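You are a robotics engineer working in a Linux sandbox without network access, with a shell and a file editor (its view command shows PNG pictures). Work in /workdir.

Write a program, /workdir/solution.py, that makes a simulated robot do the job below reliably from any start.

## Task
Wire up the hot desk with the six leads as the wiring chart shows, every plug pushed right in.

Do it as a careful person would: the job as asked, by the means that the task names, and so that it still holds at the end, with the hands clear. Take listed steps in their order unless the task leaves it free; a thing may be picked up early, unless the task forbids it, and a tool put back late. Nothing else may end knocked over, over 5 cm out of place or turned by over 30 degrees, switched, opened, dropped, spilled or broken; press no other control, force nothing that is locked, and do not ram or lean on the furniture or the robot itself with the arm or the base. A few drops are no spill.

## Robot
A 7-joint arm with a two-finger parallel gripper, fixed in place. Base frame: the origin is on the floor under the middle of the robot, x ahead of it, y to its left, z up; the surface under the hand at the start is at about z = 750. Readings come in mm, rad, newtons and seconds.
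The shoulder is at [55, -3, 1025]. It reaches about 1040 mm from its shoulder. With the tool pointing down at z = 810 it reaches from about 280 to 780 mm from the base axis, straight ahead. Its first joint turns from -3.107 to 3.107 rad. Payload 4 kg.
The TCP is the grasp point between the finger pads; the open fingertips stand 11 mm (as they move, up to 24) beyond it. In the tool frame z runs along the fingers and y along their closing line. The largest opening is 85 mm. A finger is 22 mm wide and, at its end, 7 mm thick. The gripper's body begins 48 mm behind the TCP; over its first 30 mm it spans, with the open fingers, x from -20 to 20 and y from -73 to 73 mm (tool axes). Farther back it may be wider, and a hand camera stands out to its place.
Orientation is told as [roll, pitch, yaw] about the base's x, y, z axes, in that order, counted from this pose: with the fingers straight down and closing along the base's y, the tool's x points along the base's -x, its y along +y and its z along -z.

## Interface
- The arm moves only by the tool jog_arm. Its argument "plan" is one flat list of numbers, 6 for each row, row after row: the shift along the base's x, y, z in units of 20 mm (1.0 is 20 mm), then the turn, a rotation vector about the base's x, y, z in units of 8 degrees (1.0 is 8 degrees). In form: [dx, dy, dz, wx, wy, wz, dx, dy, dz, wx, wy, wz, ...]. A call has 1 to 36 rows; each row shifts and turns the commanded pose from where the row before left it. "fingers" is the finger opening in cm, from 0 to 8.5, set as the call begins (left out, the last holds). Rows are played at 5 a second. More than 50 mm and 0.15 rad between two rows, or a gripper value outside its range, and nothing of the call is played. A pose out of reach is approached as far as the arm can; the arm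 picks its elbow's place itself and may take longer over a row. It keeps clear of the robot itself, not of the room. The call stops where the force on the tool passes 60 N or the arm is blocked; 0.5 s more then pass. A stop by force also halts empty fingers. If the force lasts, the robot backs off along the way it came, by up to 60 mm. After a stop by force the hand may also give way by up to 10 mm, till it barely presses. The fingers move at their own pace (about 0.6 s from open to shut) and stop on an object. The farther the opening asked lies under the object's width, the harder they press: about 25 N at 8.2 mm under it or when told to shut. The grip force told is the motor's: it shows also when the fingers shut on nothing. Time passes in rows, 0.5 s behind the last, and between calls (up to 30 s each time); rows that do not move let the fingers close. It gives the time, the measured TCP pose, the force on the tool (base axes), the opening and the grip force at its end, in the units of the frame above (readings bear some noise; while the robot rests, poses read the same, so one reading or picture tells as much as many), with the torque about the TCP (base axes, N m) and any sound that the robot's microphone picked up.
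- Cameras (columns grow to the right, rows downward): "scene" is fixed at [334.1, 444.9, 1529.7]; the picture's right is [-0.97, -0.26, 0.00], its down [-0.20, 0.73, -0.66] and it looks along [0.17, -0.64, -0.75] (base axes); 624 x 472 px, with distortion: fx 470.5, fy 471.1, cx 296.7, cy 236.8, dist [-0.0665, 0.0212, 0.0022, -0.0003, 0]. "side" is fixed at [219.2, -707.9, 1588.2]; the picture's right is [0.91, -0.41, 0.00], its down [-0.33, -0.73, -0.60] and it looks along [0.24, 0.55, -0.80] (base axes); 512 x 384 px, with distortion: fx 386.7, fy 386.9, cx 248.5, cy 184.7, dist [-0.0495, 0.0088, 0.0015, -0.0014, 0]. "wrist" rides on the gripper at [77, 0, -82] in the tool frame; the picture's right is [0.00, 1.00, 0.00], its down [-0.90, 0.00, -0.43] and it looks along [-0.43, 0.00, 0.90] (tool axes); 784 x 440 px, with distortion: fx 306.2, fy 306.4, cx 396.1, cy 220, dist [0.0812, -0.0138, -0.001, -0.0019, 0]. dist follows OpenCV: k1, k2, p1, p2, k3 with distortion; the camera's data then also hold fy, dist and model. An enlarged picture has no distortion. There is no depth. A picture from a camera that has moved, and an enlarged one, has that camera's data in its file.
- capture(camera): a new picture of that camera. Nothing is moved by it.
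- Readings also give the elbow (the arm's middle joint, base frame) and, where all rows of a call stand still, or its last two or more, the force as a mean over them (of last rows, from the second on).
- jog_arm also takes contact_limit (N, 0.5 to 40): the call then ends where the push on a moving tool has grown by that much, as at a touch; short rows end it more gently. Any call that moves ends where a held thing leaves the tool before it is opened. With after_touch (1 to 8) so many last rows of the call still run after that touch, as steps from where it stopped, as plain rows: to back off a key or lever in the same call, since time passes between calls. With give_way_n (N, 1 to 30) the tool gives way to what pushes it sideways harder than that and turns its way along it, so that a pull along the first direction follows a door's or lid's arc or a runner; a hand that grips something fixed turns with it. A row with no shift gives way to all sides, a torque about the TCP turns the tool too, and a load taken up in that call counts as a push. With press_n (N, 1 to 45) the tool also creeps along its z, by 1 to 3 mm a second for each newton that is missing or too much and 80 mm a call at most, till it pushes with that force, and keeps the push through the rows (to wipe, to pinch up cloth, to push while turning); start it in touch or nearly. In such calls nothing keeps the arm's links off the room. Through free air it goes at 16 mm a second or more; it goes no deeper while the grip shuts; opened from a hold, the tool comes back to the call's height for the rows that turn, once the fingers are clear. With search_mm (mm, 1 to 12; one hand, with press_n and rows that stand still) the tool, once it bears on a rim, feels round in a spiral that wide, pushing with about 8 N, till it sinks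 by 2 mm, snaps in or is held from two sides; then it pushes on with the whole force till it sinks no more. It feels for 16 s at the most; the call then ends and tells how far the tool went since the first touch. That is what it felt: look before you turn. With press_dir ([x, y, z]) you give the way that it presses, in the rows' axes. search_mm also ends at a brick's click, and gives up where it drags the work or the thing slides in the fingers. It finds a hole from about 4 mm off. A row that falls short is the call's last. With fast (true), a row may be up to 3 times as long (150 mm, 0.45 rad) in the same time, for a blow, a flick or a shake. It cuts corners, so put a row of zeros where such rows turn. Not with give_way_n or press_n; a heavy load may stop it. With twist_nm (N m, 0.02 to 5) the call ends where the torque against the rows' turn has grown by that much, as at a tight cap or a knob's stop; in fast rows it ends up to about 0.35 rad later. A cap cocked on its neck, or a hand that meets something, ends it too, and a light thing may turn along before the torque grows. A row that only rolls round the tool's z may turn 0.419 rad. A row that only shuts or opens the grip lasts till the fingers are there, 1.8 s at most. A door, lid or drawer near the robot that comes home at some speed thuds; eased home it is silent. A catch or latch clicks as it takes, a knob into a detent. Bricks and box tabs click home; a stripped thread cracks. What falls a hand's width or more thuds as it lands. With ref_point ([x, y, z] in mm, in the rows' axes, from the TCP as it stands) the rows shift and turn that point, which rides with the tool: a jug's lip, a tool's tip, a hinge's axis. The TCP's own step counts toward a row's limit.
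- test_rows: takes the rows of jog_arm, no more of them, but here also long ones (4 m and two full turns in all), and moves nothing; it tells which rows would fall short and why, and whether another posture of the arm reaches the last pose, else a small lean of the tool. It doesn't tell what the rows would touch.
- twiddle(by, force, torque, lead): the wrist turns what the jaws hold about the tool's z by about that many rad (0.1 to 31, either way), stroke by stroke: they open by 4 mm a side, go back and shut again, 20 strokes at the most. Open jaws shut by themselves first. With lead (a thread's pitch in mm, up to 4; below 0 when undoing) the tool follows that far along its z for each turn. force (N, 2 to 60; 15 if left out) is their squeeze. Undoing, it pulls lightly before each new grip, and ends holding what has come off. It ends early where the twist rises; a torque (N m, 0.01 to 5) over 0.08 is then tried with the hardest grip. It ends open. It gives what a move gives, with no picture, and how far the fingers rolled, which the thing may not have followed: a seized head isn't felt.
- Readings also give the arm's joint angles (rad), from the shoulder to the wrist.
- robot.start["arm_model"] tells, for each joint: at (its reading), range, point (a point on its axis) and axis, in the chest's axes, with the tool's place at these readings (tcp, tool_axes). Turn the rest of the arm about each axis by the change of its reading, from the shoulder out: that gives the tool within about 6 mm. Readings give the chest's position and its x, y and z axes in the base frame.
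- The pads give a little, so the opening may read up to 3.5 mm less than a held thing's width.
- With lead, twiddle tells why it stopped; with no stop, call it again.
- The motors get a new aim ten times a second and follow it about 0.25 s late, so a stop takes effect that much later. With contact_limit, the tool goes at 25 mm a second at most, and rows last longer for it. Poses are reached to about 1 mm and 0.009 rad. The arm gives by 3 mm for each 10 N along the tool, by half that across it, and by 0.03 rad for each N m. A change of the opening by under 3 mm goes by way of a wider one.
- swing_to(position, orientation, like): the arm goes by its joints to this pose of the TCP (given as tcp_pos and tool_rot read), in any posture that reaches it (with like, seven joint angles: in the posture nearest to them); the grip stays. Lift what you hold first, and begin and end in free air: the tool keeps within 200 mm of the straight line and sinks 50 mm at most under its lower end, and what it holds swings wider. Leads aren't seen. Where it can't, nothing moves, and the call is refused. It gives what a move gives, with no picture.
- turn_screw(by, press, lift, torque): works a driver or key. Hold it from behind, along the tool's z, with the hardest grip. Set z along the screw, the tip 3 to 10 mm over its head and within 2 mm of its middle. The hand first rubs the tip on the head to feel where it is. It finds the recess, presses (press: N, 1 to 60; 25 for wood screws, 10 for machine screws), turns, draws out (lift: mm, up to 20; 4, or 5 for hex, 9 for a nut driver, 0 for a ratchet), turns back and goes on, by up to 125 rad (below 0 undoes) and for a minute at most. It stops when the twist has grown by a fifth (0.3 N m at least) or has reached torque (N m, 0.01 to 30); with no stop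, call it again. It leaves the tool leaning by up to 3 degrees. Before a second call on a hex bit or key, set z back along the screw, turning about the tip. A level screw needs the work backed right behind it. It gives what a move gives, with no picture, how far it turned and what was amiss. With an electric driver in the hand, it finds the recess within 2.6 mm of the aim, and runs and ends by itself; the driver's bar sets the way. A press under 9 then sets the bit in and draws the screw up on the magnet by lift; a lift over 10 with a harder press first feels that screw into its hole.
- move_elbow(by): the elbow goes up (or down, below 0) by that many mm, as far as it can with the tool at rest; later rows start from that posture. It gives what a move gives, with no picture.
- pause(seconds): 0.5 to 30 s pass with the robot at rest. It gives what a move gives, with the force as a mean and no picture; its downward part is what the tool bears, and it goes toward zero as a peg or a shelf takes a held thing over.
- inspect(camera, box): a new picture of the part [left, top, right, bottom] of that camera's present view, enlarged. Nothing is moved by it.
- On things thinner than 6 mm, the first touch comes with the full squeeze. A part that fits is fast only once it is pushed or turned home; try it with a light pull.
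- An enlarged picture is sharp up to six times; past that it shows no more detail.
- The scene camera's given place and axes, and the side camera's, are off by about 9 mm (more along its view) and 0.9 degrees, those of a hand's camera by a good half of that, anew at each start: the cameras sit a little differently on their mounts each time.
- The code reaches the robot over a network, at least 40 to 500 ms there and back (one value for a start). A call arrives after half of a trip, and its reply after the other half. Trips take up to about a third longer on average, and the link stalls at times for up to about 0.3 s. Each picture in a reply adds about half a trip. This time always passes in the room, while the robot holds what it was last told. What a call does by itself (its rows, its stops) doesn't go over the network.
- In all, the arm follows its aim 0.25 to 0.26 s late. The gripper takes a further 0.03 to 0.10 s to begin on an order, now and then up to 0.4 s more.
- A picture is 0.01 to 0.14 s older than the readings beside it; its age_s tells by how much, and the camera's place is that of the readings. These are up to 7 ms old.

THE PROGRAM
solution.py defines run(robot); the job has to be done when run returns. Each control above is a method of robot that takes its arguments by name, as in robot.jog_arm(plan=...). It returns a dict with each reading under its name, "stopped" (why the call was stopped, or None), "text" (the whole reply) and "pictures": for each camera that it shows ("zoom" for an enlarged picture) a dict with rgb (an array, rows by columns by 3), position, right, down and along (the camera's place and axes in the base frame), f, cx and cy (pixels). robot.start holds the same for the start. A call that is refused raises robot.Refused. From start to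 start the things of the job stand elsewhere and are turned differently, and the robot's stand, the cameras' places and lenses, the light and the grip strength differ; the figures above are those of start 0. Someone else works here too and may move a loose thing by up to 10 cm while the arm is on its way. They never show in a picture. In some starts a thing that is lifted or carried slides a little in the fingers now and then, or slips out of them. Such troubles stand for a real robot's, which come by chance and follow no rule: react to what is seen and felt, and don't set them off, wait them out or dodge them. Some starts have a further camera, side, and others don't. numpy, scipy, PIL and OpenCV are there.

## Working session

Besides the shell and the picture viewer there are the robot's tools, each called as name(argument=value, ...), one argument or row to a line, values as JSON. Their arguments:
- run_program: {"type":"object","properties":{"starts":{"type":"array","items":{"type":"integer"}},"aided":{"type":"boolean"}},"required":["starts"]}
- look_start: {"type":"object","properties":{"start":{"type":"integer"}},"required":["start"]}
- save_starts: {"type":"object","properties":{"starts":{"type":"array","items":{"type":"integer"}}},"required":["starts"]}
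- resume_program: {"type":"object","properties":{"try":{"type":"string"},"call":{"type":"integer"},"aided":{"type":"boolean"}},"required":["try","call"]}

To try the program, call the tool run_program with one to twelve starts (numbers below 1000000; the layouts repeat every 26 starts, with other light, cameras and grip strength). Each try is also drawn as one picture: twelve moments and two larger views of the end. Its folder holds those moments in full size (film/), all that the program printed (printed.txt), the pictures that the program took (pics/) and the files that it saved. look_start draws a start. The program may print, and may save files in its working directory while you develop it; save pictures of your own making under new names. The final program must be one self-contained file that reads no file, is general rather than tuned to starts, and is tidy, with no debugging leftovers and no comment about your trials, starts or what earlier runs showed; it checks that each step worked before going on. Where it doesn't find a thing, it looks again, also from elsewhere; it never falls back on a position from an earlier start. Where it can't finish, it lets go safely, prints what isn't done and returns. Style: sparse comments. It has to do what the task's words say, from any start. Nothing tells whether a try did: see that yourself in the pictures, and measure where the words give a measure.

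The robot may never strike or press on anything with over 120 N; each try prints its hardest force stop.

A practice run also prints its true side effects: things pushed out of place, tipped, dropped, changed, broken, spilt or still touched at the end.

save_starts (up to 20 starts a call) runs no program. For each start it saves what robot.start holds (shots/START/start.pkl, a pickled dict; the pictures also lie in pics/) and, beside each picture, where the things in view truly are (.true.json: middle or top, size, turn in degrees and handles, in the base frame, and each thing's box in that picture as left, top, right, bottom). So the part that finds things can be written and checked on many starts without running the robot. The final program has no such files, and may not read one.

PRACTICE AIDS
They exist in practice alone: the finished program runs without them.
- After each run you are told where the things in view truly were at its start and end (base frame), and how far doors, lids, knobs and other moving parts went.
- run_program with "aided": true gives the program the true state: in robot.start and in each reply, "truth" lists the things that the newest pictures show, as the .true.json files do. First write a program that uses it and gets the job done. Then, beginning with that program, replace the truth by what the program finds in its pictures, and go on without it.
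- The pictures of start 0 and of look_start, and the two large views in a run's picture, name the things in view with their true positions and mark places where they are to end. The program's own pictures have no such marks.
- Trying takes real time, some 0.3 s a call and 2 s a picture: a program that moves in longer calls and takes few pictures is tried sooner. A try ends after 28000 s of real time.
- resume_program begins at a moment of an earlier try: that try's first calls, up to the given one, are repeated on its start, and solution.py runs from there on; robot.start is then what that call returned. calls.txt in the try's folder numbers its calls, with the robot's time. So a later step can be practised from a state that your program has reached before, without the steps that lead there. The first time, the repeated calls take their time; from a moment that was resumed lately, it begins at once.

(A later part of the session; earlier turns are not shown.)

```bash
cd /workdir && cat src/p_job.py
```

```text
# ---------------------------------------------------------------- the job

SOCKET_VIEWS = ((-110, -260, 90, -25, 25), (-110, -150, 85, 25, 25), (-90, 0, 95, 0, 0),
                (-110, 130, 85, -30, 20), (-100, 230, 90, 30, 5), (-110, 380, 85, -10, 22))
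# x, z and the ys of the tool for a survey; the later ones serve for another look
SURVEYS = ((-160, 240, (350, 150, -50, -250)), (-215, 270, (430, 240, 50, -140, -330)),
           (-130, 200, (400, 240, 80, -80, -240, -360)))
# where else to try, sideways and up, when a plug's tip meets the socket's rim
NUDGES = ((0, 0), (0, 2.5), (0, -2.5), (-2, 1), (2, 1), (0, 5))
# how much the fingers may brush other cords, from the best way to the last resort
SLACKS = (0, 3, 8, 20)


class Job:
    def __init__(self, robot):
        self.robot, self.arm = robot, Arm(robot)
        self.wired, self.held_at, self.snaps = set(), {}, 0
        self.setbacks = {colour: 0 for colour in CHART}
        self.pulled = {colour: [] for colour in CHART}

    def take_posture(self):
        """Swings to the posture of the arm that serves the whole rail."""
        arm = self.arm
        shoulder = arm.frame.from_base(arm.shoulder)
        for distance in (470, 510, 440):
            place = np.array([-170, shoulder[1] - np.sqrt(max(distance ** 2 - (shoulder[0] + 170) ** 2, 1e4)), 230])
            x, y, _ = arm.frame.to_base(place) - arm.shoulder
            bearing = np.arctan2(y, x)
            like = [bearing + 0.3, 0.45, 0.45, 1.6, 2.7, -1.15, 0.4 - bearing + np.radians(arm.frame.yaw)]
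            try:
                arm.swing(place, hand(0, 0), [float(angle) for angle in like])
            except self.robot.Refused:
                arm.move(place, hand(0, 0))
                continue
            log("POSTURE", np.round(arm.reading["joint angles"], 2).tolist())
            if arm.in_posture():
                return

    def travel(self, place, axes, **options):
        """A move through free air. An arm that has slid into another posture is first raised and swung back."""
        arm = self.arm
        for attempt in range(3):
            if attempt == 2 or (attempt and arm.reading["stopped"]) or not arm.in_posture():
                x, y, _ = arm.pose()[0]
                log("SWING BACK", arm.pose()[0], np.round(arm.reading["joint angles"], 2).tolist())
                arm.move([min(x, -150), y, 250])
                self.take_posture()
            if arm.correct(place, axes, **options):
                return True
        return False

    def locate_rail(self):
        """Finds the rail roughly with a fixed camera, then exactly by its sockets."""
        arm, fixed = self.arm, [name for name in ("scene", "side") if name in self.robot.start["pictures"]]
        pictures = [self.robot.start["pictures"]["scene"]]
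        for attempt in range(3):
            arm.frame, match = find_rail([View(picture, Frame()) for picture in pictures], np.arange(-75, 76, 3.0))
            self.take_posture()
            pictures = []
            for x, y, z, yaw, lean in SOCKET_VIEWS:
                place = np.array([x - 12 * attempt, y + 20 * attempt, z], float)
                while place[1] < 0 and not arm.reaches(place, hand(yaw, lean)):
                    place[1] += 10
                self.travel(place, hand(yaw, lean), rest=3)
                pictures.append(arm.picture())
            frame, mount, agreeing = calibrate(pictures, arm.frame)
            log("cal", round(match, 2), frame.origin, round(frame.yaw, 2), mount[:3], np.degrees(mount[3:]), agreeing, "shoulder", frame.from_base(arm.shoulder))
            if agreeing >= 12:
                arm.frame, arm.mount = frame, mount
                keep("cal", frame=(*arm.frame.origin, arm.frame.yaw), mount=arm.mount, start={k: v for k, v in self.robot.start.items() if k != "pictures"})
                return True
            self.travel([-190, 420 - 200 * attempt, 300], hand(0, 0))
            pictures = [arm.picture(name) for name in fixed]
        return False

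    def view_from(self, x, y, z):
        """A view down on the desk; the wrist leans toward the shoulder where the arm is too short."""
        arm = self.arm
        shoulder = arm.frame.from_base(arm.shoulder)
        place, side = np.array([max(x, shoulder[0] + 295), y, z], float), np.sign(y - shoulder[1])
        for inward, roll in itertools.product(range(0, 300, 20), range(0, 31, 5)):
            pose = place - [0, side * inward, 0], turn(roll=side * roll) @ FINGERS_DOWN
            if arm.stretch(*pose) < 700:
                break
        self.travel(*pose, rest=1, fingers=85)
        return arm.look()

    def survey(self, kind=0):
        x, z, ys = SURVEYS[kind]
        views = [self.view_from(x, y, z) for y in (ys if self.arm.pose()[0][1] > 50 else ys[::-1])]
        keep("survey", pictures=[v.picture for v in views], wired=set(self.wired), call=COUNT[0], frame=(*self.arm.frame.origin, self.arm.frame.yaw), mount=self.arm.mount)
        desk = Desk(Survey(views), self.arm, self.wired, set(self.held_at))
        if desk.wired != self.wired or desk.lodged: log("CAME OUT", self.wired - desk.wired, "LODGED", desk.lodged)
        log("survey", sum(k["what"] == "survey" for k in KEPT) - 1, *[f"{c}:" + str([(int(p.centre[0]), int(p.centre[1]), int(p.yaw), round(p.score, 2)) for p in P]).replace(" ", "") for c, P in desk.plugs.items() if desk.empty(c)])
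        self.wired = desk.wired
        return desk

    def take(self, grip):
        """Brings the fingers down and closes them; False if they didn't get down or hold nothing."""
        arm, along, on_cord = self.arm, grip.axes[:, 2], grip.width < 6
        over = grip.place - along * 13 / -along[2]
        aside, opening = (0, grip.opening) if grip.aside is None else (grip.aside, 2)
        if not self.travel(grip.place + aside - along * HOVER, grip.axes, fingers=opening):
            return False
        hov = arm.pose()[0] - arm.aimed()[0]
        if not arm.follow([(over + aside, grip.axes), (over, grip.axes)], step=5, wait=1, rest=1, contact_limit=4):
            log("STOPPED ABOVE", arm.pose()[0] - over)
            if np.linalg.norm(arm.pose()[0] - over) > 4:
                return False
        log("   hover err", hov, "over err", arm.pose()[0] - over)
        arm.correct(grip.place - UP * 0.8 * on_cord, grip.axes, step=3, wait=3 * (opening < grip.opening), rest=1,
                    fingers=grip.opening, contact_limit=4)
        miss = arm.pose()[0] - grip.place
        if miss[2] > (5 if on_cord else 3):
            log("LANDED HIGH", miss)
            return False
        arm.grip(0)
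        log("take err", miss, "open", arm.reading["opening"], "of", grip.width, arm.force())
        return arm.reading["opening"] > 1.2

    def holds(self, width):
        return abs(self.arm.reading["opening"] - width) < 1.2

    def let_go(self, opening):
        """Opens the fingers and draws them straight out, then up and away from the rail."""
        arm = self.arm
        place, axes = arm.aimed()
        out = place - axes[:, 2] * max(30, 85 - place[2])
        away = np.array([min(out[0], LANE), out[1], max(out[2], 130)])
        if not arm.follow([(out, axes), (away, axes)], step=20, wait=3, fingers=opening):
            arm.move(away, axes, step=20)

    def drag(self, pull, limit):
        """Drags a plug into the open, by its body or its cord, with no more force than the limit."""
        arm = self.arm
        if self.take(pull.grip):
            lifted = arm.aimed()[0] + UP * DRAG_Z, arm.aimed()[1]
            arm.follow([lifted, (pull.place + UP * DRAG_Z, pull.axes)], step=4, rest=1, contact_limit=limit)
            log("dragged", arm.pose()[0] - pull.place, arm.reading["opening"], arm.force())
        self.let_go(pull.grip.opening)

    def push(self, way, limit):
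        """Pushes toward the rail; whether something snapped home."""
        self.arm.sounds = ""
        self.arm.shift([way, 0, 0], step=1.5, rest=1, contact_limit=limit)
        return "snap" in self.arm.sounds

    def enter(self, hold, name):
        """Pushes a held plug into its socket from just before it; whether its tip went in."""
        arm, tip, width = self.arm, SOCKETS[name][1].tip, SOCKETS[name][1].width
        for left, up in NUDGES:
            before = hold.tool_pose(seat(name) + [-tip - 5, left, up])
            if left or up:
                arm.correct(*before, step=8, rest=1)
            arm.settle(*before)
            if not self.holds(width):
                break
            snapped = self.push(tip + 13, 15)
            log("push", name, (left, up), "at", hold.plug_centre(*arm.pose()) - seat(name), arm.force(), repr(arm.sounds))
            if snapped or hold.plug_centre(*arm.pose())[0] > seat(name)[0] - tip + 5.5:
                return True
            arm.correct(*before, step=6)
        return False

    def rock(self, name):
        """Lifts the sagging end of a held plug by steps, under a steady push; whether it snapped home."""
        arm, tilt = self.arm, 0
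        for angle in (0, -4, -8, -12, -16, -20, -6, 4):
            place, axes = tilted(*arm.pose(), socket_place(name) + [3, 0, 0], angle - tilt)
            if arm.reaches(place, axes) and clears_fixtures(place - [3, 0, 0], axes, SOCKETS[name][1].width):
                arm.sounds, tilt, p0 = "", angle, arm.pose()[0]
                arm.correct(place, axes, step=4, wait=2, rest=1, press_n=19, press_dir=arm.frame.axes[:, 0].tolist())
                arm.aim = arm.base_pose()
                log("   rock", angle, arm.pose()[0] - place, arm.force(), arm.reading["opening"], repr(arm.sounds))
                if "snap" in arm.sounds or arm.reading["opening"] < 2:
                    break
        return "snap" in arm.sounds

    def learn_offset(self, hold, name):
        """Uses a seated plug to correct where the rail is thought to be."""
        self.snaps += 1
        off = hold.plug_centre(*self.arm.pose())[1] - SOCKETS[name][0]
        self.arm.slide_frame(np.clip(off, -2, 2) / min(self.snaps + 0.3, 3))

    def take_in_socket(self, name, out=0, sags=()):
        """Takes a plug in its socket as it was held on the way in, but deeper; whether the fingers hold it.

        The plug may stand out by some way, and sag by about the first of the angles that the hand has room for."""
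        arm, (place, axes), width = self.arm, self.held_at[name], SOCKETS[name][1].width
        place, axes = arm.frame.from_base(place) - [3 + out, 0, 0], arm.frame.axes.T @ axes
        deeper = [tilted(place - UP * (3 + out / 4), axes, socket_place(name), sag) for sag in (*sags, 0)]
        place, axes = next(((at, turned) for at, turned in deeper if arm.reaches(at, turned)
                            and clears_fixtures(at + [4, 0, 0], turned, width + 13)), (place, axes))
        if not (self.travel(place - axes[:, 2] * 36, axes, fingers=width + 13)
                and arm.move(place, step=5, wait=2, rest=1, contact_limit=6)):
            return False
        arm.correct(place, axes, rest=3, fingers=0)
        if arm.reading["opening"] < 2:
            self.wired.discard(name)
            del self.held_at[name]
        return self.holds(width)

    def press_again(self, name):
        """Presses a plug that went in once more; whether it is there and moves no farther."""
        arm, home = self.arm, False
        if self.take_in_socket(name):
            start = arm.pose()[0]
            snapped = self.push(10, 14)
            log("press", name, arm.pose()[0] - start, arm.force(), arm.reading["opening"], arm.sounds)
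            home = snapped or arm.pose()[0][0] - start[0] < 2.5
            if snapped: log("WAS LOOSE", name)
        if not home: log("LOOSE", name, arm.pose()[0], arm.reading["opening"])
        self.let_go(SOCKETS[name][1].width + 9)
        return home

    def lay_down(self, desk, plug, hold, name):
        """Sets a plug that is held before its socket on a free spot, for a fresh grip."""
        arm = self.arm
        for spot in desk.resting_places(plug, name):
            path = [hold.tool_pose(np.r_[spot[:2], z]) for z in (CARRY_Z, spot[2] + 18, spot[2] + 1)]
            if arm.can_follow(path):
                arm.shift([-8, 0, CARRY_Z - hold.plug_centre(*arm.aimed())[2]])
                arm.follow(path[:2], step=16)
                arm.move(*path[2], step=4, contact_limit=5)
                return

    def draw_out(self, name, out=0):
        """Draws a held plug, which stands out by some way, from its socket; gives the plug and how it is held."""
        plug = Plug(COLOUR[name], seat(name) - [out, 0, 0], 0.0)
        hold = Hold(plug, *self.arm.pose())
        self.wired.discard(name)
        self.arm.shift([-SOCKETS[name][1].tip - 8, 0, 0], step=3, rest=1)
        return plug, hold

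    def refit(self, desk, name):
        """Works home a plug that is stuck short of it, or else draws it out and lays it down."""
        arm, kind = self.arm, SOCKETS[name][1]
        taken = self.take_in_socket(name, kind.tip - 6, (12, 6))
        log("REFIT", name, taken, arm.reading["opening"])
        if taken and self.rock(name):
            self.wired.add(name)
        elif 2 < arm.reading["opening"] < kind.width + 2:
            self.lay_down(desk, *self.draw_out(name, 3), name)
        elif self.setbacks[COLOUR[name]] > 4:
            self.held_at.pop(name, None)
        self.let_go(kind.width + 9)

    def bring_home(self, desk, plug, hold, name, path):
        """Carries a held plug along a path to its socket, pushes it home and lets go."""
        arm, width = self.arm, SOCKETS[name][1].width
        place, axes = hold.tool_pose(seat(name))
        self.held_at[name] = arm.frame.to_base(place), arm.frame.axes @ axes
        entered = arm.follow(path, step=20, rest=1) and self.enter(hold, name)
        if entered and "snap" not in arm.sounds:
            # a plug that is wedged askew lines itself up in a loose grip
            arm.correct(*arm.pose(), rest=2, fingers=width - 0.5)
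            arm.grip(0)
            self.push(13, 18)
            log("push", name, "again at", hold.plug_centre(*arm.pose()) - seat(name), arm.force(), repr(arm.sounds))
        if entered and "snap" in arm.sounds:
            self.wired.add(name)
            self.held_at[name] = arm.base_pose()
            self.learn_offset(hold, name)
        elif not entered and arm.reading["opening"] > 2:
            self.lay_down(desk, plug, hold, name)
        self.let_go(width + 9)
        if entered and name not in self.wired:
            self.refit(desk, name)

    def plug_in(self, desk, plug, grip, name):
        """Takes a plug from the desk to its socket."""
        if self.take(grip) and self.holds(grip.width):
            hold = Hold(plug, *self.arm.pose())
            self.bring_home(desk, plug, hold, name, carry_path(plug, hold, name, grip.aside))
        else:
            self.let_go(grip.opening)

    def draw_free(self, desk, name, side, limit):
        """Unplugs a lead, pulls it to a side to free its other end, and plugs it in again."""
        arm = self.arm
        if not self.take_in_socket(name):
            self.let_go(SOCKETS[name][1].width + 9)
            return
        plug, hold = self.draw_out(name)
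        back = approach(hold, name)
        for way in range(170, 0, -40):
            far = back[0][0] + [-30, side * way, 0], back[0][1]
            if arm.can_follow([back[0], far]):
                arm.follow(back[1::-1], step=10)
                arm.follow([far], step=4, rest=1, contact_limit=limit)
                log("drawn", arm.pose()[0] - far[0], arm.force(), arm.reading["opening"])
                break
        self.bring_home(desk, plug, hold, name, back)

    def try_freeing(self, desk, colour):
        for plug, name in itertools.product(desk.plugs[colour], self.wired.intersection(CHART[colour])):
            away = plug.centre - seat(name)
            if not plug.score and np.linalg.norm(away) > LEAD_SPAN - 15 and self.setbacks[colour] < 4:
                log("FREE", colour, plug.centre, name)
                self.setbacks[colour] += 1
                self.draw_free(desk, name, -np.sign(away[1]), 4 + 2 * self.setbacks[colour])
                return True
        return False

    def try_plugging(self, desk, colour, slack):
        for plug, name in desk.pairs(colour):
            grip = desk.grasp(plug, name, slack + 2 * max(len(self.pulled[colour]) - 1, 0))
            if grip:
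                log("PLUG", colour, plug.centre[:2], round(plug.yaw), name, "lean", round(np.degrees(np.arccos(-grip.axes[2, 2]))), "opening", grip.opening, "slack", slack, "" if grip.aside is None else f"aside {grip.aside}")
                self.plug_in(desk, plug, grip, name)
                if name in self.wired:
                    self.setbacks[colour], self.pulled[colour] = 0, []
                else:
                    log("SETBACK")
                    self.setbacks[colour] += 1
                return True
        return False

    def try_dragging(self, desk, colour, slack):
        for plug, name in desk.pairs(colour):
            pull = desk.pull(plug, name, slack, self.pulled[colour])
            if pull:
                log("PULL", colour, plug.centre[:2], round(plug.yaw), desk.blocks(plug), DBG["pull"], "slack", slack)
                self.pulled[colour].append(pull)
                self.drag(pull, 2.5 + np.clip(len(self.pulled[colour]) - 3, 0, 3) + 2 * (not plug.score))
                return True
        return False

    def work_on(self, desk, colour, slack):
        """Does the next thing for a lead, with a drag after every two failed tries; False if there is no way."""
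        ways = [self.try_plugging, self.try_dragging]
        if self.setbacks[colour] >= 2 * (len(self.pulled[colour]) + 1):
            ways = [self.try_dragging] + [self.try_plugging] * (slack == SLACKS[-1])
        return self.try_freeing(desk, colour) or any(way(desk, colour, slack) for way in ways)

    def advance(self, desk, order):
        """Does the next thing, for an early lead of the order if that takes little brushing; False if it can't."""
        order = sorted(order, key=lambda colour: (self.setbacks[colour] + len(self.pulled[colour])) // 4)
        ways = sorted((tier + 1.2 * (rank > 0), rank, colour, slack)
                      for tier, slack in enumerate(SLACKS) for rank, colour in enumerate(order))
        return any(self.work_on(desk, colour, slack) for _, _, colour, slack in ways)

    def wire(self):
        """Plugs in all the leads, presses each plug once more and looks them over; gives the sockets not done."""
        looks, presses, unchecked = 0, 0, set(SOCKETS)
        for _ in range(70):
            desk = self.survey(looks % len(SURVEYS))
            if desk.lodged:
                self.setbacks[COLOUR[desk.lodged[0]]] += 1
                self.refit(desk, desk.lodged[0])
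                continue
            order = desk.order()
            log("order", order, "looks", looks)
            if not order and (not unchecked or presses == 4):
                break
            if not order:
                names = [name for name in SOCKETS if name in unchecked][::1 if self.arm.pose()[0][1] > 50 else -1]
                unchecked, presses = {name for name in names if not self.press_again(name)}, presses + 1
            elif (desk.all_found(order[0]) or looks >= len(SURVEYS) - 1) and self.advance(desk, order):
                looks, unchecked = 0, set(SOCKETS)
            elif looks < 2 * len(SURVEYS):
                looks += 1
            else:
                break
        return set(SOCKETS) - self.wired or unchecked
```

```bash
cd /workdir && cat src/a_head.py src/m_arm.py src/d_hand.py
```

```text
"""Wires up the hot desk: six leads, twelve plugs.

Work is done in the rail's frame: x goes into the devices' front, y runs to the left along it
from the dock's USB socket, z is the height over the desk. Lengths are in mm, angles in degrees.
"""
import itertools
from collections import namedtuple
from functools import cached_property, lru_cache

import cv2
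import numpy as np
from scipy.ndimage import gaussian_filter1d, map_coordinates, maximum_filter1d
from scipy.optimize import least_squares
from scipy.spatial import cKDTree
from scipy.spatial.transform import Rotation

DESK_Z = 750.0
SOCKET_Z = 42.4

# body width and height, tip length, width and height, cord radius, round or not
Kind = namedtuple("Kind", "width height tip tip_w tip_h cord round")
POWER = Kind(12, 12, 10, 5.5, 5.5, 2.0, True)
NETWORK = Kind(14, 12, 13, 11.7, 8, 2.5, False)
USB = Kind(16, 10, 9, 12, 4.5, 2.0, False)
AUDIO = Kind(10, 10, 14, 3.5, 3.5, 1.75, True)
VIDEO = Kind(20, 11, 9, 14, 4.5, 2.5, False)
BODY, SLEEVE = 28.0, 10.0

# place along the rail, kind, on a white device or not
SOCKETS = {
    "PHONE NET": (395, NETWORK, False), "PHONE PC": (335, NETWORK, False),
    "OUTLET DATA": (226, NETWORK, True), "OUTLET POWER": (174, POWER, True),
    "DOCK POWER": (100, POWER, False), "DOCK LAN": (50, NETWORK, False),
    "DOCK USB": (0, USB, False), "DOCK AUDIO": (-50, AUDIO, False),
    "DOCK VIDEO": (-100, VIDEO, False), "READER USB": (-173, USB, True),
    "SPEAKER AUDIO": (-253, AUDIO, False), "MONITOR VIDEO": (-350, VIDEO, False),
}
# the wiring chart, each lead's left socket first
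CHART = {
    "black": ("OUTLET POWER", "DOCK POWER"), "blue": ("PHONE NET", "OUTLET DATA"),
    "yellow": ("PHONE PC", "DOCK LAN"), "white": ("DOCK USB", "READER USB"),
    "green": ("DOCK AUDIO", "SPEAKER AUDIO"), "red": ("DOCK VIDEO", "MONITOR VIDEO"),
}
KIND = {colour: SOCKETS[ends[0]][1] for colour, ends in CHART.items()}
COLOUR = {name: colour for colour, ends in CHART.items() for name in ends}

UP = np.array([0.0, 0.0, 1.0])
FINGERS_DOWN = np.diag([-1.0, 1.0, -1.0])


def turn(yaw=0.0, pitch=0.0, roll=0.0):
    """A positive pitch raises the x axis."""
    return Rotation.from_euler("xyz", [roll, -pitch, yaw], degrees=True).as_matrix()


def hand(yaw, lean):
    """The tool's axes with the camera behind the fingers and the wrist leaning back."""
    return turn(yaw, lean) @ FINGERS_DOWN


def heading(yaw):
    return np.array([np.cos(np.radians(yaw)), np.sin(np.radians(yaw)), 0.0])


def wrap(angle):
    return (angle + 180.0) % 360.0 - 180.0


def rotvec(matrix):
    return Rotation.from_matrix(matrix).as_rotvec()


def rotation(vector):
    return Rotation.from_rotvec(vector).as_matrix()


def grid(xs, ys, zs):
    return np.stack(np.meshgrid(xs, ys, zs, indexing="ij"), -1).reshape(-1, 3).astype(float)


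class Frame:
    """An upright frame, given in the robot's base frame."""

    def __init__(self, x=0.0, y=0.0, z=DESK_Z, yaw=0.0):
        self.origin, self.yaw, self.axes = np.array([x, y, z], float), yaw, turn(yaw)

    def from_base(self, point):
        return (np.asarray(point, float) - self.origin) @ self.axes

    def to_base(self, point):
        return np.asarray(point, float) @ self.axes.T + self.origin


class View:
    """A picture with its camera placed in a frame; mount corrects the camera's given place and axes."""

    def __init__(self, picture, frame, mount=np.zeros(6)):
        self.picture, self.rgb = picture, picture["rgb"]
        given = rotation(rotvec(np.array([picture[k] for k in ("right", "down", "along")], float).T))
        self.axes = frame.axes.T @ given @ rotation(mount[3:])
        self.eye = frame.from_base(np.array(picture["position"], float) + given @ mount[:3])
        self.focal = np.array([picture["f"], picture.get("fy", picture["f"])], float)
        self.middle = np.array([picture["cx"], picture["cy"]], float)
        self.dist = np.array(picture.get("dist", np.zeros(5)), float)

    def project(self, points):
        """Pixels of points; those behind or far beside the camera land outside the picture."""
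        c = (np.asarray(points, float) - self.eye) @ self.axes
        depth = np.maximum(c[..., 2], 1e-3)
        x, y = c[..., 0] / depth, c[..., 1] / depth
        r2 = np.minimum(x * x + y * y, 3.0)
        k1, k2, p1, p2 = self.dist[:4]
        gain = 1 + k1 * r2 + k2 * r2 * r2
        x, y = np.clip(x, -3, 3), np.clip(y, -3, 3)
        bent = np.stack([x * gain + 2 * p1 * x * y + p2 * (r2 + 2 * x * x),
                         y * gain + p1 * (r2 + 2 * y * y) + 2 * p2 * x * y], -1)
        return np.where((c[..., 2] > 1)[..., None], bent * self.focal + self.middle, -1e4)

    def sees(self, points, margin=0):
        pixels = self.project(points)
        return np.all((pixels >= margin) & (pixels <= np.array(self.rgb.shape[1::-1]) - 1 - margin), -1)

    def sample(self, image, points):
        """Values of an image of this view at a 2D array of points."""
        pixels = self.project(points).astype(np.float32)
        return cv2.remap(image, pixels[..., 0], pixels[..., 1], cv2.INTER_LINEAR)

    @cached_property
    def grey(self):
        return self.rgb.astype(np.float32).mean(2)


def plane(corner, across, down, shape):
    rows, columns = np.mgrid[:shape[0], :shape[1]]
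    return np.asarray(corner, float) + columns[..., None] * np.asarray(across) + rows[..., None] * np.asarray(down)


# ---------------------------------------------------------------- the arm

class Arm:
    """Moves the tool and takes pictures, all in the frame that it was last given."""

    def __init__(self, robot):
        self.robot, self.reading = robot, robot.start
        self.frame, self.mount = Frame(), np.zeros(6)
        self.aim = self.base_pose()
        self.sounds = ""
        model = robot.start["arm_model"]
        joints = np.array(model["point"], float)
        self.shoulder = joints[1] + robot.start["chest position"]
        self.hand_length = np.linalg.norm(joints[5] - model["tcp"])

    def base_pose(self):
        axes = Rotation.from_euler("xyz", self.reading["tool_rot"]).as_matrix() @ FINGERS_DOWN
        return np.array(self.reading["tcp_pos"], float), axes

    def pose(self):
        place, axes = self.base_pose()
        return self.frame.from_base(place), self.frame.axes.T @ axes

    def aimed(self):
        return self.frame.from_base(self.aim[0]), self.frame.axes.T @ self.aim[1]

    def force(self):
        return np.array(self.reading.get("mean force", self.reading["contact_force"]), float) @ self.frame.axes

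    def in_posture(self):
        """Whether the elbow is up and the wrist is turned over, which is the posture that serves the whole rail."""
        joints = self.reading["joint angles"]
        return joints[1] > 0 and joints[2] > -0.8 and joints[4] > 1 and joints[5] < 0

    def stretch(self, place, axes):
        """How far the wrist is from the shoulder at this pose."""
        return np.linalg.norm(self.frame.to_base(place - axes[:, 2] * self.hand_length) - self.shoulder)

    def reaches(self, place, axes):
        return 265 < self.stretch(place, axes) < 722

    def can_follow(self, poses):
        """Whether the arm reaches all along the straight lines between poses."""
        wrists = np.array([self.frame.to_base(place - axes[:, 2] * self.hand_length) for place, axes in poses])
        between = np.linspace(wrists[:-1], wrists[1:], 9) - self.shoulder
        return all(self.reaches(*pose) for pose in poses) and np.linalg.norm(between, axis=-1).min() > 250

    def follow(self, poses, step=48.0, wait=0, rest=0, fingers=None, **options):
        """Goes through poses in straight lines, with still rows before and after; False if it was stopped."""
        rows = [np.zeros(6)] * wait
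        for place, axes in poses:
            target = self.frame.to_base(place), self.frame.axes @ axes
            shift, spin = target[0] - self.aim[0], rotvec(target[1] @ self.aim[1].T)
            count = int(np.ceil(max(np.linalg.norm(shift) / step, np.linalg.norm(spin) / min(0.14, step / 150), 1)))
            rows += [np.r_[shift / 20, np.degrees(spin) / 8] / count] * count
            self.aim = target
        rows += [np.zeros(6)] * rest
        if fingers is not None:
            options["fingers"] = float(np.clip(fingers / 10, 0, 8.5))
        for first in range(0, len(rows), 36):
            self.reading = self.robot.jog_arm(plan=np.ravel(rows[first:first + 36]).tolist(), **options)
            self.sounds += str(self.reading.get("heard", ""))
            if self.reading["stopped"] or "out of reach" in self.reading["text"]:
                log("short:", (self.reading["stopped"] or "OUT OF REACH")[:48], self.pose()[0], np.round(self.reading["joint angles"], 2).tolist())
                self.aim = self.base_pose()
                return False
        return True

    def move(self, place, axes=None, **options):
        return self.follow([(np.asarray(place, float), self.aimed()[1] if axes is None else axes)], **options)

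    def settle(self, place, axes):
        """Corrects the aim until the tool really is at a pose."""
        for _ in range(4):
            at, turned = self.pose()
            miss, spin = place - at, rotvec(axes @ turned.T)
            if np.abs(miss[1:]).max() < 0.5 and np.linalg.norm(spin) < 0.012:
                break
            aim = self.aimed()
            self.move(aim[0] + 0.8 * miss, rotation(0.8 * spin) @ aim[1], rest=2)

    def shift(self, by, **options):
        return self.move(self.aimed()[0] + by, **options)

    def grip(self, opening):
        self.shift(np.zeros(3), rest=2, fingers=opening)

    def correct(self, place, axes, **options):
        """Like move, but reckoned from where the tool is rather than where it was sent."""
        self.aim = self.base_pose()
        return self.move(place, axes, **options)

    def swing(self, place, axes, like):
        target = self.frame.to_base(place), self.frame.axes @ axes
        angles = Rotation.from_matrix(target[1] @ FINGERS_DOWN).as_euler("xyz")
        self.reading = self.robot.swing_to(position=target[0].tolist(), orientation=angles.tolist(), like=like)
        self.aim = self.base_pose()

    def slide_frame(self, left):
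        """Takes the rail and the camera to lie so much farther to the left than was thought."""
        self.frame = Frame(*self.frame.to_base([0, left, 0]), self.frame.yaw)
        self.mount = self.mount + [left, 0, 0, 0, 0, 0]

    def picture(self, camera="wrist"):
        return self.robot.capture(camera=camera)["pictures"][camera]

    def look(self):
        return View(self.picture(), self.frame, self.mount)

# ---------------------------------------------------------------- the hand's shape

PAD, FINGERTIP, FINGER = 11.0, 23.7, 7.0
# x, y and z ranges of the rail, its devices, the phone, the speaker, the screen and the chart
FIXTURES = np.array([
    [[-4, 200], [-411, 461], [0, 20]], [[0, 200], [-395, 443], [0, 84]],
    [[30, 200], [277, 443], [0, 110]], [[5, 200], [380, 443], [0, 140]],
    [[0, 200], [-288, -218], [0, 150]], [[90, 200], [-570, -130], [0, 700]], [[150, 400], [-570, 600], [0, 700]],
], float)


def hand_parts(opening):
    """The x, y and z ranges of the boxes that make up one half of the hand, in the tool's frame."""
    gap = opening / 2
    return np.array([((-PAD, PAD), (gap, gap + FINGER), (5, FINGERTIP)), ((-13, 13), (gap, gap + 16), (-15, 5)),
                     ((-16, 16), (gap, gap + 32), (-35, -15)), ((-20, 20), (0, 68), (-78, -45)),
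                     ((-52, 45), (0, 45), (-310, -76)), ((45, 83), (0, 45), (-100, -81))])


@lru_cache(maxsize=None)
def hand_points(opening):
    half = np.vstack([block(*part, 14) for part in hand_parts(opening)])
    return np.vstack([half, half * [1, -1, 1]])


def clears_fixtures(place, axes, opening):
    """Whether the hand keeps off the fixtures and the desk."""
    points = (place + hand_points(opening) @ axes.T)[:, None]
    inside = (points > FIXTURES[..., 0] - 1.5) & (points < FIXTURES[..., 1] + 1.5)
    return not inside.all(2).any() and points[..., 2].min() > -1


def clears_points(points, place, axes, opening):
    """Whether the hand keeps off points as it comes down along its fingers and closes them."""
    x, y, z = ((points - place) @ axes).T[..., None]
    limits = hand_parts(opening)[..., 1] + 1
    return not np.any((abs(x) < limits[:, 0]) & (abs(y) < limits[:, 1]) & (z < limits[:, 2]))


def pinch_pose(place, yaw, lean):
    """The tool's pose with the fingertips just over the desk and their front edge at a place on it."""
    sin, cos = np.sin(np.radians(lean)), np.cos(np.radians(lean))
    tcp = np.r_[place[:2], 0.8 + PAD * abs(sin) + FINGERTIP * cos] - heading(yaw) * (PAD * cos + FINGERTIP * sin)
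    return tcp, hand(yaw, lean)


def tilted(place, axes, pivot, angle):
    """A pose that leans back by so much more, about a pivot."""
    spin = turn(pitch=angle)
    return pivot + spin @ (place - pivot), spin @ axes


def grasp_pose(plug, lean, back=0):
    return pinch_pose(plug.centre + heading(plug.yaw) * (BODY / 2 - 4.5 - back), plug.yaw, lean)


def room(points, half_sizes):
    """How far points keep from a rectangle round the origin, leaving out a few stray ones."""
    gaps = np.max(np.abs(points[:, :2]) - half_sizes, 1)
    return np.partition(np.r_[gaps, [99.0] * 4], 3)[3]


def finger_room(points, place, axes, opening):
    """How far points keep from the way that the fingers come down and close."""
    return room((points - place) @ axes, [PAD, opening / 2 + FINGER])


class Hold:
    """Where a plug's centre and axes lie in the tool's frame."""

    def __init__(self, plug, place, axes):
        # the fingers centre the plug and line it up with themselves
        across = np.cross(UP, np.cross(axes[:, 1], UP))
        self.centre = (plug.centre - place) @ axes * [1, 0, 1]
        self.axes = axes.T @ turn(np.degrees(np.arctan2(-across[0], across[1])))

    def tool_pose(self, centre, yaw=0.0):
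        axes = turn(yaw) @ self.axes.T
        return np.asarray(centre, float) - axes @ self.centre, axes

    def plug_centre(self, place, axes):
        return place + axes @ self.centre
```

```bash
cd /workdir && cat src/n_plan.py
```

```text
# ---------------------------------------------------------------- what to do next

# with aside, shut fingers come down that far off and ease raised cords away before they open
Grip = namedtuple("Grip", "place axes width opening aside", defaults=[None])
Pull = namedtuple("Pull", "grip place axes goal")
LANE, CARRY_Z, HOVER, DRAG_Z, RAISED_Z = -85.0, 68.0, 62.0, 6.0, 18.0
LEAD_SPAN = 335.0
NOTHING = np.zeros((0, 3))


def seat(name):
    """Where the centre of a plug is when it is right in."""
    return socket_place(name) - [BODY / 2, 0, 0]


def seated_parts(name, cord):
    """Points that fill a seated plug and a length of its cord."""
    kind = SOCKETS[name][1]
    parts = ((BODY, kind.width / 2, kind.height / 2), (BODY + SLEEVE + cord, 3.5, 3.5))
    return socket_place(name) + np.vstack([block((-x, 0), (-y, y), (-z, z), 4) for x, y, z in parts])


def approach(hold, name):
    """Tool poses that bring a plug from over the other leads to just before its socket."""
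    before = seat(name) - [SOCKETS[name][1].tip + 5, 0, 0]
    place, axes = hold.tool_pose(np.r_[before[:2], CARRY_Z])
    return [(np.r_[LANE, place[1:]], axes), (place, axes), hold.tool_pose(before)]


def carry_path(plug, hold, name, aside=None):
    """Tool poses that lift a plug over the other leads and set it before its socket."""
    starts = [plug.centre] if aside is None else [plug.centre + UP * DRAG_Z, plug.centre + UP * DRAG_Z + aside]
    out = [hold.tool_pose(centre, plug.yaw) for centre in (*starts, np.r_[starts[-1][:2], CARRY_Z])]
    return [*out, (np.r_[LANE, out[-1][0][1:]], out[-1][1]), *approach(hold, name)]


def loop_of(colour):
    """About where a lead will hang once both its plugs are in: middle, half span and depth."""
    left, right = (SOCKETS[name][0] for name in CHART[colour])
    return (left + right) / 2, (left - right) / 2, 245 - 0.21 * (left - right)


def hindrance(colour, plug):
    """How much the finished loop of one lead would hinder the fetching of another's plug."""
    middle, half, depth = loop_of(colour)
    out = np.linspace(0, 1, 40) ** 0.6
    side = half * (1 - out ** 2.2) ** 0.7
    x, y = plug.centre[0], abs(plug.centre[1] - middle)
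    distance = np.hypot(x + out * depth, y - side).min()
    travel = abs(plug.centre[1] - loop_of(plug.colour)[0])
    inside = y < np.interp(-x, out * depth, side, right=-1)
    return np.clip((45 - distance) / 27, 0, 1) + inside * (0.15 + travel / 600)


class DistanceMap:
    """How far spots on the desk are from the nearest of some points, seen from above."""

    def __init__(self, points):
        free = np.ones((int(-DESK_FRONT), int(DESK_LEFT - DESK_RIGHT)), np.uint8)
        cells = np.clip(np.round(points[:, :2] - TopView.CORNER).astype(int), 0, np.array(free.shape) - 1)
        free[tuple(cells.T)] = 0
        crowd = cv2.boxFilter(1 - free, -1, (7, 7), normalize=False)
        self.distances = cv2.distanceTransform(free | (crowd < 3), cv2.DIST_L2, 5)

    def __call__(self, spots):
        cells = np.moveaxis(spots[..., :2] - TopView.CORNER, -1, 0)
        return map_coordinates(self.distances, cells, order=1, mode="nearest")

    def plug_room(self, kind, centres, yaws):
        """The room that the fingers would have round plugs."""
        ways = np.stack([np.cos(np.radians(yaws)), np.sin(np.radians(yaws))], -1)
        needs = ((-14, 10), (-6, 13), (4, 13), (12, 7), (BODY / 2 + kind.tip - 4, 2))
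        return np.min([self(centres + ways * along) - kind.width / 2 - need for along, need in needs], 0)


class Desk:
    """What a survey found, and the ways to take hold of it."""

    def __init__(self, survey, arm, wired, tried):
        self.arm, self.wired, self.lodged, self.plugs = arm, set(wired), [], {}
        for colour, names in CHART.items():
            empty = [name for name in names if name not in wired]
            doubtful = [name for name in names if name in wired and survey.filled(name, 6) < 0.4]
            plugs = survey.plugs(colour, len(empty + doubtful)) if empty + doubtful else []
            come_out = doubtful[:sum(plug.score > 0.5 for plug in plugs[len(empty):])]
            missing = max(len(empty) - sum(plug.score > SURE for plug in plugs), 0)
            lodged = [name for name in empty if name in tried and survey.filled(name, 20) > 0.5][:missing]
            self.wired, self.lodged = self.wired.difference(come_out), self.lodged + lodged
            self.plugs[colour] = self.completed(survey, colour, plugs[:len(self.empty(colour))])
        self.covering = {colour: set().union(*map(survey.lying_on, plugs)) for colour, plugs in self.plugs.items()}
        self.cords = survey.cords(sum(self.plugs.values(), []))
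        # the rail's foot lies in deep shadow
        self.cords["black"] = self.cords["black"][self.cords["black"][:, 0] < -16 - self.cords["black"][:, 2] * 0.7]
        self.seated = np.vstack([NOTHING] + [seated_parts(name, 0) for name in self.wired])
        self.stiff = np.vstack([NOTHING] + [seated_parts(name, 20) for name in self.wired])

    def completed(self, survey, colour, plugs):
        """The plugs found, with a guess from its cord's course for one that is hidden or barely seen."""
        sure = [plug for plug in plugs if plug.score > SURE]
        known = sure + [Plug(colour, seat(name), 0.0) for name in CHART[colour] if name in self.wired]
        faint = plugs[len(sure):]
        if len(known) != 1 or len(sure) == len(self.empty(colour)) or (faint and faint[0].score > 0.35):
            return plugs
        guess = survey.far_end(known[0])
        if guess is None or (faint and np.linalg.norm(guess.centre - faint[0].centre) < 50):
            return plugs
        return sure + [guess]

    def empty(self, colour):
        return [name for name in CHART[colour] if name not in self.wired and name not in self.lodged]

    def all_found(self, colour):
        return sum(plug.score > 0 for plug in self.plugs[colour]) == len(self.empty(colour))

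    def others(self, plug):
        """For each colour, the points that are neither this plug nor the cord behind it."""
        found, kind = {}, KIND[plug.colour]
        for colour, points in self.cords.items():
            off = cKDTree(plug.course[:, :2]).query(points[:, :2])[0]
            if colour == plug.colour:
                blur = 0 if plug.score > SURE else 14
                points = points[(off > 6 + 0.6 * points[:, 2]) & ~covers(plug, points, 20 + blur, blur * 1.3)]
            elif colour == "black":
                shadow = (off < 6) | covers(plug, points, BODY / 2 + SLEEVE, kind.width / 2 + 2.5)
                points = points[~shadow | (points[:, 2] > 7)]
            stubs = [seated_parts(name, 24) for name in CHART[colour] if name in self.wired]
            parts = [part for other in self.plugs[colour] if other is not plug for part in plug_parts(other)]
            found[colour] = np.vstack([points, *stubs, *parts])
        return found

    def fits(self, place, axes, opening):
        """Whether the hand can come down to this pose."""
        return (all(self.arm.reaches(at, axes) and clears_fixtures(at, axes, opening)
                    for at in (place, place - axes[:, 2] * HOVER / 2, place - axes[:, 2] * HOVER))
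                and clears_points(self.seated, place, axes, opening))

    def poses(self, plug, name, backs=(0,)):
        """Poses of the hand from which a plug can be picked up, carried and put into its socket, best first."""
        width = KIND[plug.colour].width
        for back, lean in itertools.product(backs, (15, 20, 10, 25, 30, 5, 35, 40, 44, 47)):
            pose = grasp_pose(plug, lean, back)
            hold = Hold(plug, *pose)
            if (abs(plug.yaw) < 120 and self.fits(*pose, width + 9) and self.arm.can_follow(carry_path(plug, hold, name))
                    and self.arm.reaches(*hold.tool_pose(seat(name)))
                    and clears_fixtures(*hold.tool_pose(seat(name)), width)):
                yield pose

    @staticmethod
    def nose_room(plug, points):
        kind = KIND[plug.colour]
        local = (points - plug.centre) @ turn(plug.yaw) - [BODY / 2 + kind.tip / 2 - 3, 0, 0]
        return room(local, [kind.tip / 2 + 3, kind.tip_w / 2])

    def way_in(self, plug, raised, place, axes):
        """The least shift of a plug that takes it and the shut fingers out from under raised cords, or None."""
        kind = KIND[plug.colour]
        near = raised[np.linalg.norm(raised[:, :2] - plug.centre[:2], axis=1) < 110]
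        for aside in sorted(grid(np.arange(-32, 17, 4), np.arange(-28, 29, 4), [0]), key=np.linalg.norm):
            local = (near - plug.centre - aside) @ turn(plug.yaw) - [kind.tip / 2, 0, 0]
            nose = plug.centre + aside + heading(plug.yaw) * (BODY / 2 + kind.tip)
            if (room(local, [BODY / 2 + kind.tip / 2, kind.width / 2]) > 1 and (aside[0] <= 0 or nose[0] < -12)
                    and finger_room(near, place + aside, axes, 2) > 2 and self.fits(place + aside, axes, kind.width)):
                return aside
        return None

    def grasp(self, plug, name, slack):
        """A grip with which the plug can go straight to its socket, or None. slack is how much may be brushed."""
        points, width, grips = np.vstack(list(self.others(plug).values())), KIND[plug.colour].width, []
        low, raised = points[points[:, 2] < RAISED_Z], points[points[:, 2] >= RAISED_Z]
        if plug.score < SURE - slack / 50 or self.nose_room(plug, low) < -slack:
            return None
        for rank, pose in enumerate(self.poses(plug, name, (0, 4, 8) if slack > 3 else (0,))):
            for opening, price in ((width + 9, 0), (width + 6, 0.8)):
                spare = min(finger_room(low, *pose, opening), 2)
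                overhead = min(finger_room(raised, *pose, opening), self.nose_room(plug, raised) + 1, 2)
                if spare <= -slack or finger_room(self.stiff, *pose, opening + 10) < -0.6 * slack:
                    continue
                aside = None if overhead > 1 else self.way_in(plug, raised, *pose)
                if aside is not None:
                    price += 1.5 + np.linalg.norm(aside) / 15
                elif overhead > -slack:
                    price += 2 - overhead
                else:
                    continue
                grips.append((spare - price - rank / 10, Grip(*pose, width, opening, aside)))
            if grips and grips[0][0] >= 2:
                break
        return max(grips, key=lambda option: option[0], default=(0, None))[1]

    def blocks(self, plug):
        """The colours that are in the way of the fingers at a plug."""
        pose, opening = grasp_pose(plug, 15), KIND[plug.colour].width + 6
        return {colour for colour, points in self.others(plug).items()
                if min(finger_room(points, *pose, opening), self.nose_room(plug, points)) < 0}

    def order(self):
        """The unfinished leads: begun ones first, the rest so that they hinder each other least."""
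        begun = [colour for colour in CHART if len(self.empty(colour)) == 1]
        rest = [colour for colour in CHART if len(self.empty(colour)) == 2]
        blocks = {colour: [self.blocks(plug) for plug in self.plugs[colour]] for colour in rest}
        ways = {colour: sum(loop_of(colour)[0] - plug.centre[1] for plug in self.plugs[colour]) / 2 for colour in rest}
        cost = {(first, later): sum(hindrance(first, plug) for plug in self.plugs[later])
                + DBG.get("w", 1) * np.clip(abs(ways[first]) / 100 - 1, 0, 1.5) * (later in self.covering[first])
                + 0.8 * sum(later in colours for colours in blocks[first])
                + 2 * (self.all_found(later) and not self.all_found(first))
                for first, later in itertools.permutations(rest, 2)}
        best = min(itertools.permutations(rest), key=lambda order: sum(map(cost.get, itertools.combinations(order, 2))))
        return begun + list(best)

    def pairs(self, colour):
        """Plugs that may go next, each with its socket, so that the lead's ends don't cross."""
        plugs, names = self.plugs[colour], self.empty(colour)
        if len(plugs) < 2:
            return [(plug, min(names, key=lambda name: abs(SOCKETS[name][0] - plug.centre[1]))) for plug in plugs]
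        leftward = np.cross(UP, heading(plugs[0].yaw) + heading(plugs[1].yaw) + heading(0) / 2)
        plugs = sorted(plugs, key=lambda plug: -plug.centre @ leftward)
        outward = [side * (SOCKETS[name][0] - plug.centre[1]) for plug, name, side in zip(plugs, names, (1, -1))]
        return [(plugs[k], names[k]) for k in np.argsort(outward)[::-1] if outward[k] >= min(max(outward), -10)]

    def handles(self, plug, points, slack):
        """Grips with room on a plug and its cord, nearest first: distance from the plug, spot, heading, grip."""
        kind, last = KIND[plug.colour], -99
        spots = [(back, plug.centre - heading(plug.yaw) * back, plug.yaw) for back in (0, 7, 14) if plug.score > SURE]
        spots += [(22 + 5 * k, np.r_[plug.course[k, :2], 0], wrap(plug.course[k - 2:k + 3, 2].mean()))
                  for k in range(3, len(plug.course) - 2) if plug.course[k - 1:k + 2, 3].min() > 0.4]
        # the cord of a plug that is only guessed at may be off the desk, and then its place is less sure
        margins = (8,) if plug.score else (40, 24)
        for back, spot, yaw in spots:
            width = kind.width if back < 20 else 2 * kind.cord
            facings = [facing for facing in sorted((yaw, wrap(yaw + 180)), key=abs) if abs(facing) < 120]
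            for margin, lean, facing in itertools.product(margins, (0, 15, -15, 30, -30, 45), facings * (back >= last + 20)):
                grip = Grip(*pinch_pose(spot + heading(facing) * PAD, facing, lean), width, width + margin)
                if finger_room(points, *grip[:2], grip.opening) > 0.5 - slack and self.fits(*grip[:2], grip.opening):
                    last = back
                    yield back, spot[:2], facing, grip
                    break

    def pull(self, plug, name, slack, tried):
        """A way to drag a plug to where it can be grasped, or None. It avoids the ways that were tried."""
        kind, others = KIND[plug.colour], self.others(plug)
        points = np.vstack(list(others.values()))
        tied = np.vstack([NOTHING] + [others[c] for c in CHART if c != plug.colour and len(self.empty(c)) < 2])
        anything, low = DistanceMap(points), DistanceMap(points[points[:, 2] < RAISED_Z])
        loose, taut = DistanceMap(points[points[:, 2] > DRAG_Z]), DistanceMap(tied[tied[:, 2] > DRAG_Z + 1])
        ties = [socket_place(other)[:2] for other in CHART[plug.colour] if other in self.wired]
        # once a lead's other end is in, the plug springs back from a turn and from part of a shift
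        most = np.array([0] if ties and abs(plug.yaw) < 100 else [0, 30, 60, 100])
        stops = (-1, -3) if ties else (-1,)
        moves = grid(np.arange(-150, 151, 10), np.arange(-150, 151, 10), np.unique(np.clip(-plug.yaw, -most, most)))
        shifts, spins, steps = moves[:, :2], moves[:, 2], np.linspace(0.1, 1, 10)
        lengths, options = np.linalg.norm(shifts, axis=1), []
        for back, spot, facing, grip in itertools.islice(self.handles(plug, points, slack), 5):
            outcomes = follow_cord(plug, spot, np.interp(back, [20, 110], [0, 1]), shifts, spins, steps)
            spare = np.min([bonus + distances.plug_room(kind, centres[k], yaws[k]) for centres, yaws in outcomes
                            for k in stops for distances, bonus in ((low, 0), (anything, 8))], 0)
            centres, yaws = np.mean([o[0] for o in outcomes], 0), np.mean([o[1][-1] for o in outcomes], 0)
            hands, goals = spot + steps[:, None, None] * shifts, centres[-1]
            strained = np.maximum.accumulate(taut(hands) < min(13, taut(spot[None])[0] - 1)).mean(0) * lengths
            brushed = (0.2 * np.clip((14 - loose(hands)) / 10, 0, 1)
                       + 0.25 * np.clip(1 - (low(centres) - 2) / (kind.width / 2), 0, 1)).mean(0) * lengths
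            merit = (np.minimum(spare, 14 + 6 * len(tried)) - brushed - strained - 0.03 * lengths - 0.06 * back
                     - 0.06 * np.abs(yaws) - 0.02 * np.abs(spins) - 0.01 * np.abs(goals[:, 1] - SOCKETS[name][0])
                     - 0.3 * np.clip(goals[:, 0] + 65, 0, None) - 0.3 * np.clip(-215 - goals[:, 0], 0, None))
            for tie in ties:
                spans = np.linalg.norm(goals - tie, axis=1), np.linalg.norm(hands[-1] - tie, axis=1) + back - 70
                merit -= np.clip(np.max(spans, 0) - LEAD_SPAN, 0, None)
            for earlier in tried:
                merit -= (10 * np.clip(1 - np.linalg.norm(goals - earlier.goal, axis=1) / 40, 0, 1)
                          + 5 * (np.linalg.norm(grip.place - earlier.grip.place) < 10))
            allowed = ((lengths > 15) & (np.abs(facing + spins) < 120) & (spot[0] + shifts[:, 0] > DESK_FRONT + 25)
                       & (strained <= slack) & (merit > -4 - 3 * slack))
            best = [k for k in np.argsort(-merit) if allowed[k]][:150]
            options += [(merit[k], grip, spot, moves[k], goals[k], yaws[k]) for k in best]
        for merit, grip, spot, move, goal, yaw in sorted(options, key=lambda option: -option[0]):
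            pivot, spin = np.r_[spot, 0], turn(move[2])
            place, axes = pivot + np.r_[move[:2], 0] + spin @ (grip.place - pivot), spin @ grip.axes
            moved = plug._replace(centre=np.r_[goal, plug.centre[2]], yaw=yaw)
            if self.fits(place, axes, grip.opening) and (abs(yaw) >= 120 or not plug.score or any(self.poses(moved, name))):
                DBG["pull"] = dict(merit=round(merit, 1), move=move, back=np.linalg.norm(spot - plug.centre[:2]).round(), goal=goal, yaw=round(yaw), lean=round(np.degrees(np.arccos(-axes[2, 2] * 0.99999))))
                return Pull(grip, place, axes, goal)
        return None

    def resting_places(self, plug, name):
        """Spots before a socket where a held plug can be laid down, the freest first."""
        points = np.vstack([points for colour, points in self.cords.items() if colour != plug.colour]
                           + [part for plugs in self.plugs.values() for other in plugs if other is not plug
                              for part in plug_parts(other)])
        spots = grid(np.arange(-170, -74, 8), SOCKETS[name][0] + np.arange(-64, 65, 8), [KIND[plug.colour].height / 2])
        spare = DistanceMap(points).plug_room(KIND[plug.colour], spots[:, :2], np.zeros(len(spots)))
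        return spots[np.argsort(0.04 * np.linalg.norm(spots - seat(name), axis=1) - np.minimum(spare, 16))]


def follow_cord(plug, spot, slackness, shifts, spins, steps):
    """Two guesses at a plug's centres and yaws as a spot on its cord is moved: stiffly, and trailing."""
    arm = complex(*(plug.centre[:2] - spot)) + 1e-6
    hands = complex(*spot) + steps[:, None] * (shifts @ [1, 1j])
    stiff, trailing, last = np.radians(steps[:, None] * spins), [], np.full(len(shifts), complex(*plug.centre[:2]))
    for at in hands:
        trailing.append(np.angle((last - at) / arm))
        last = at + arm * np.exp(1j * trailing[-1])
    guesses = []
    for angles in (stiff, stiff + slackness * (np.array(trailing) - stiff)):
        centres = hands + arm * np.exp(1j * angles)
        guesses.append((np.stack([centres.real, centres.imag], -1), plug.yaw + np.degrees(angles)))
    return guesses
```

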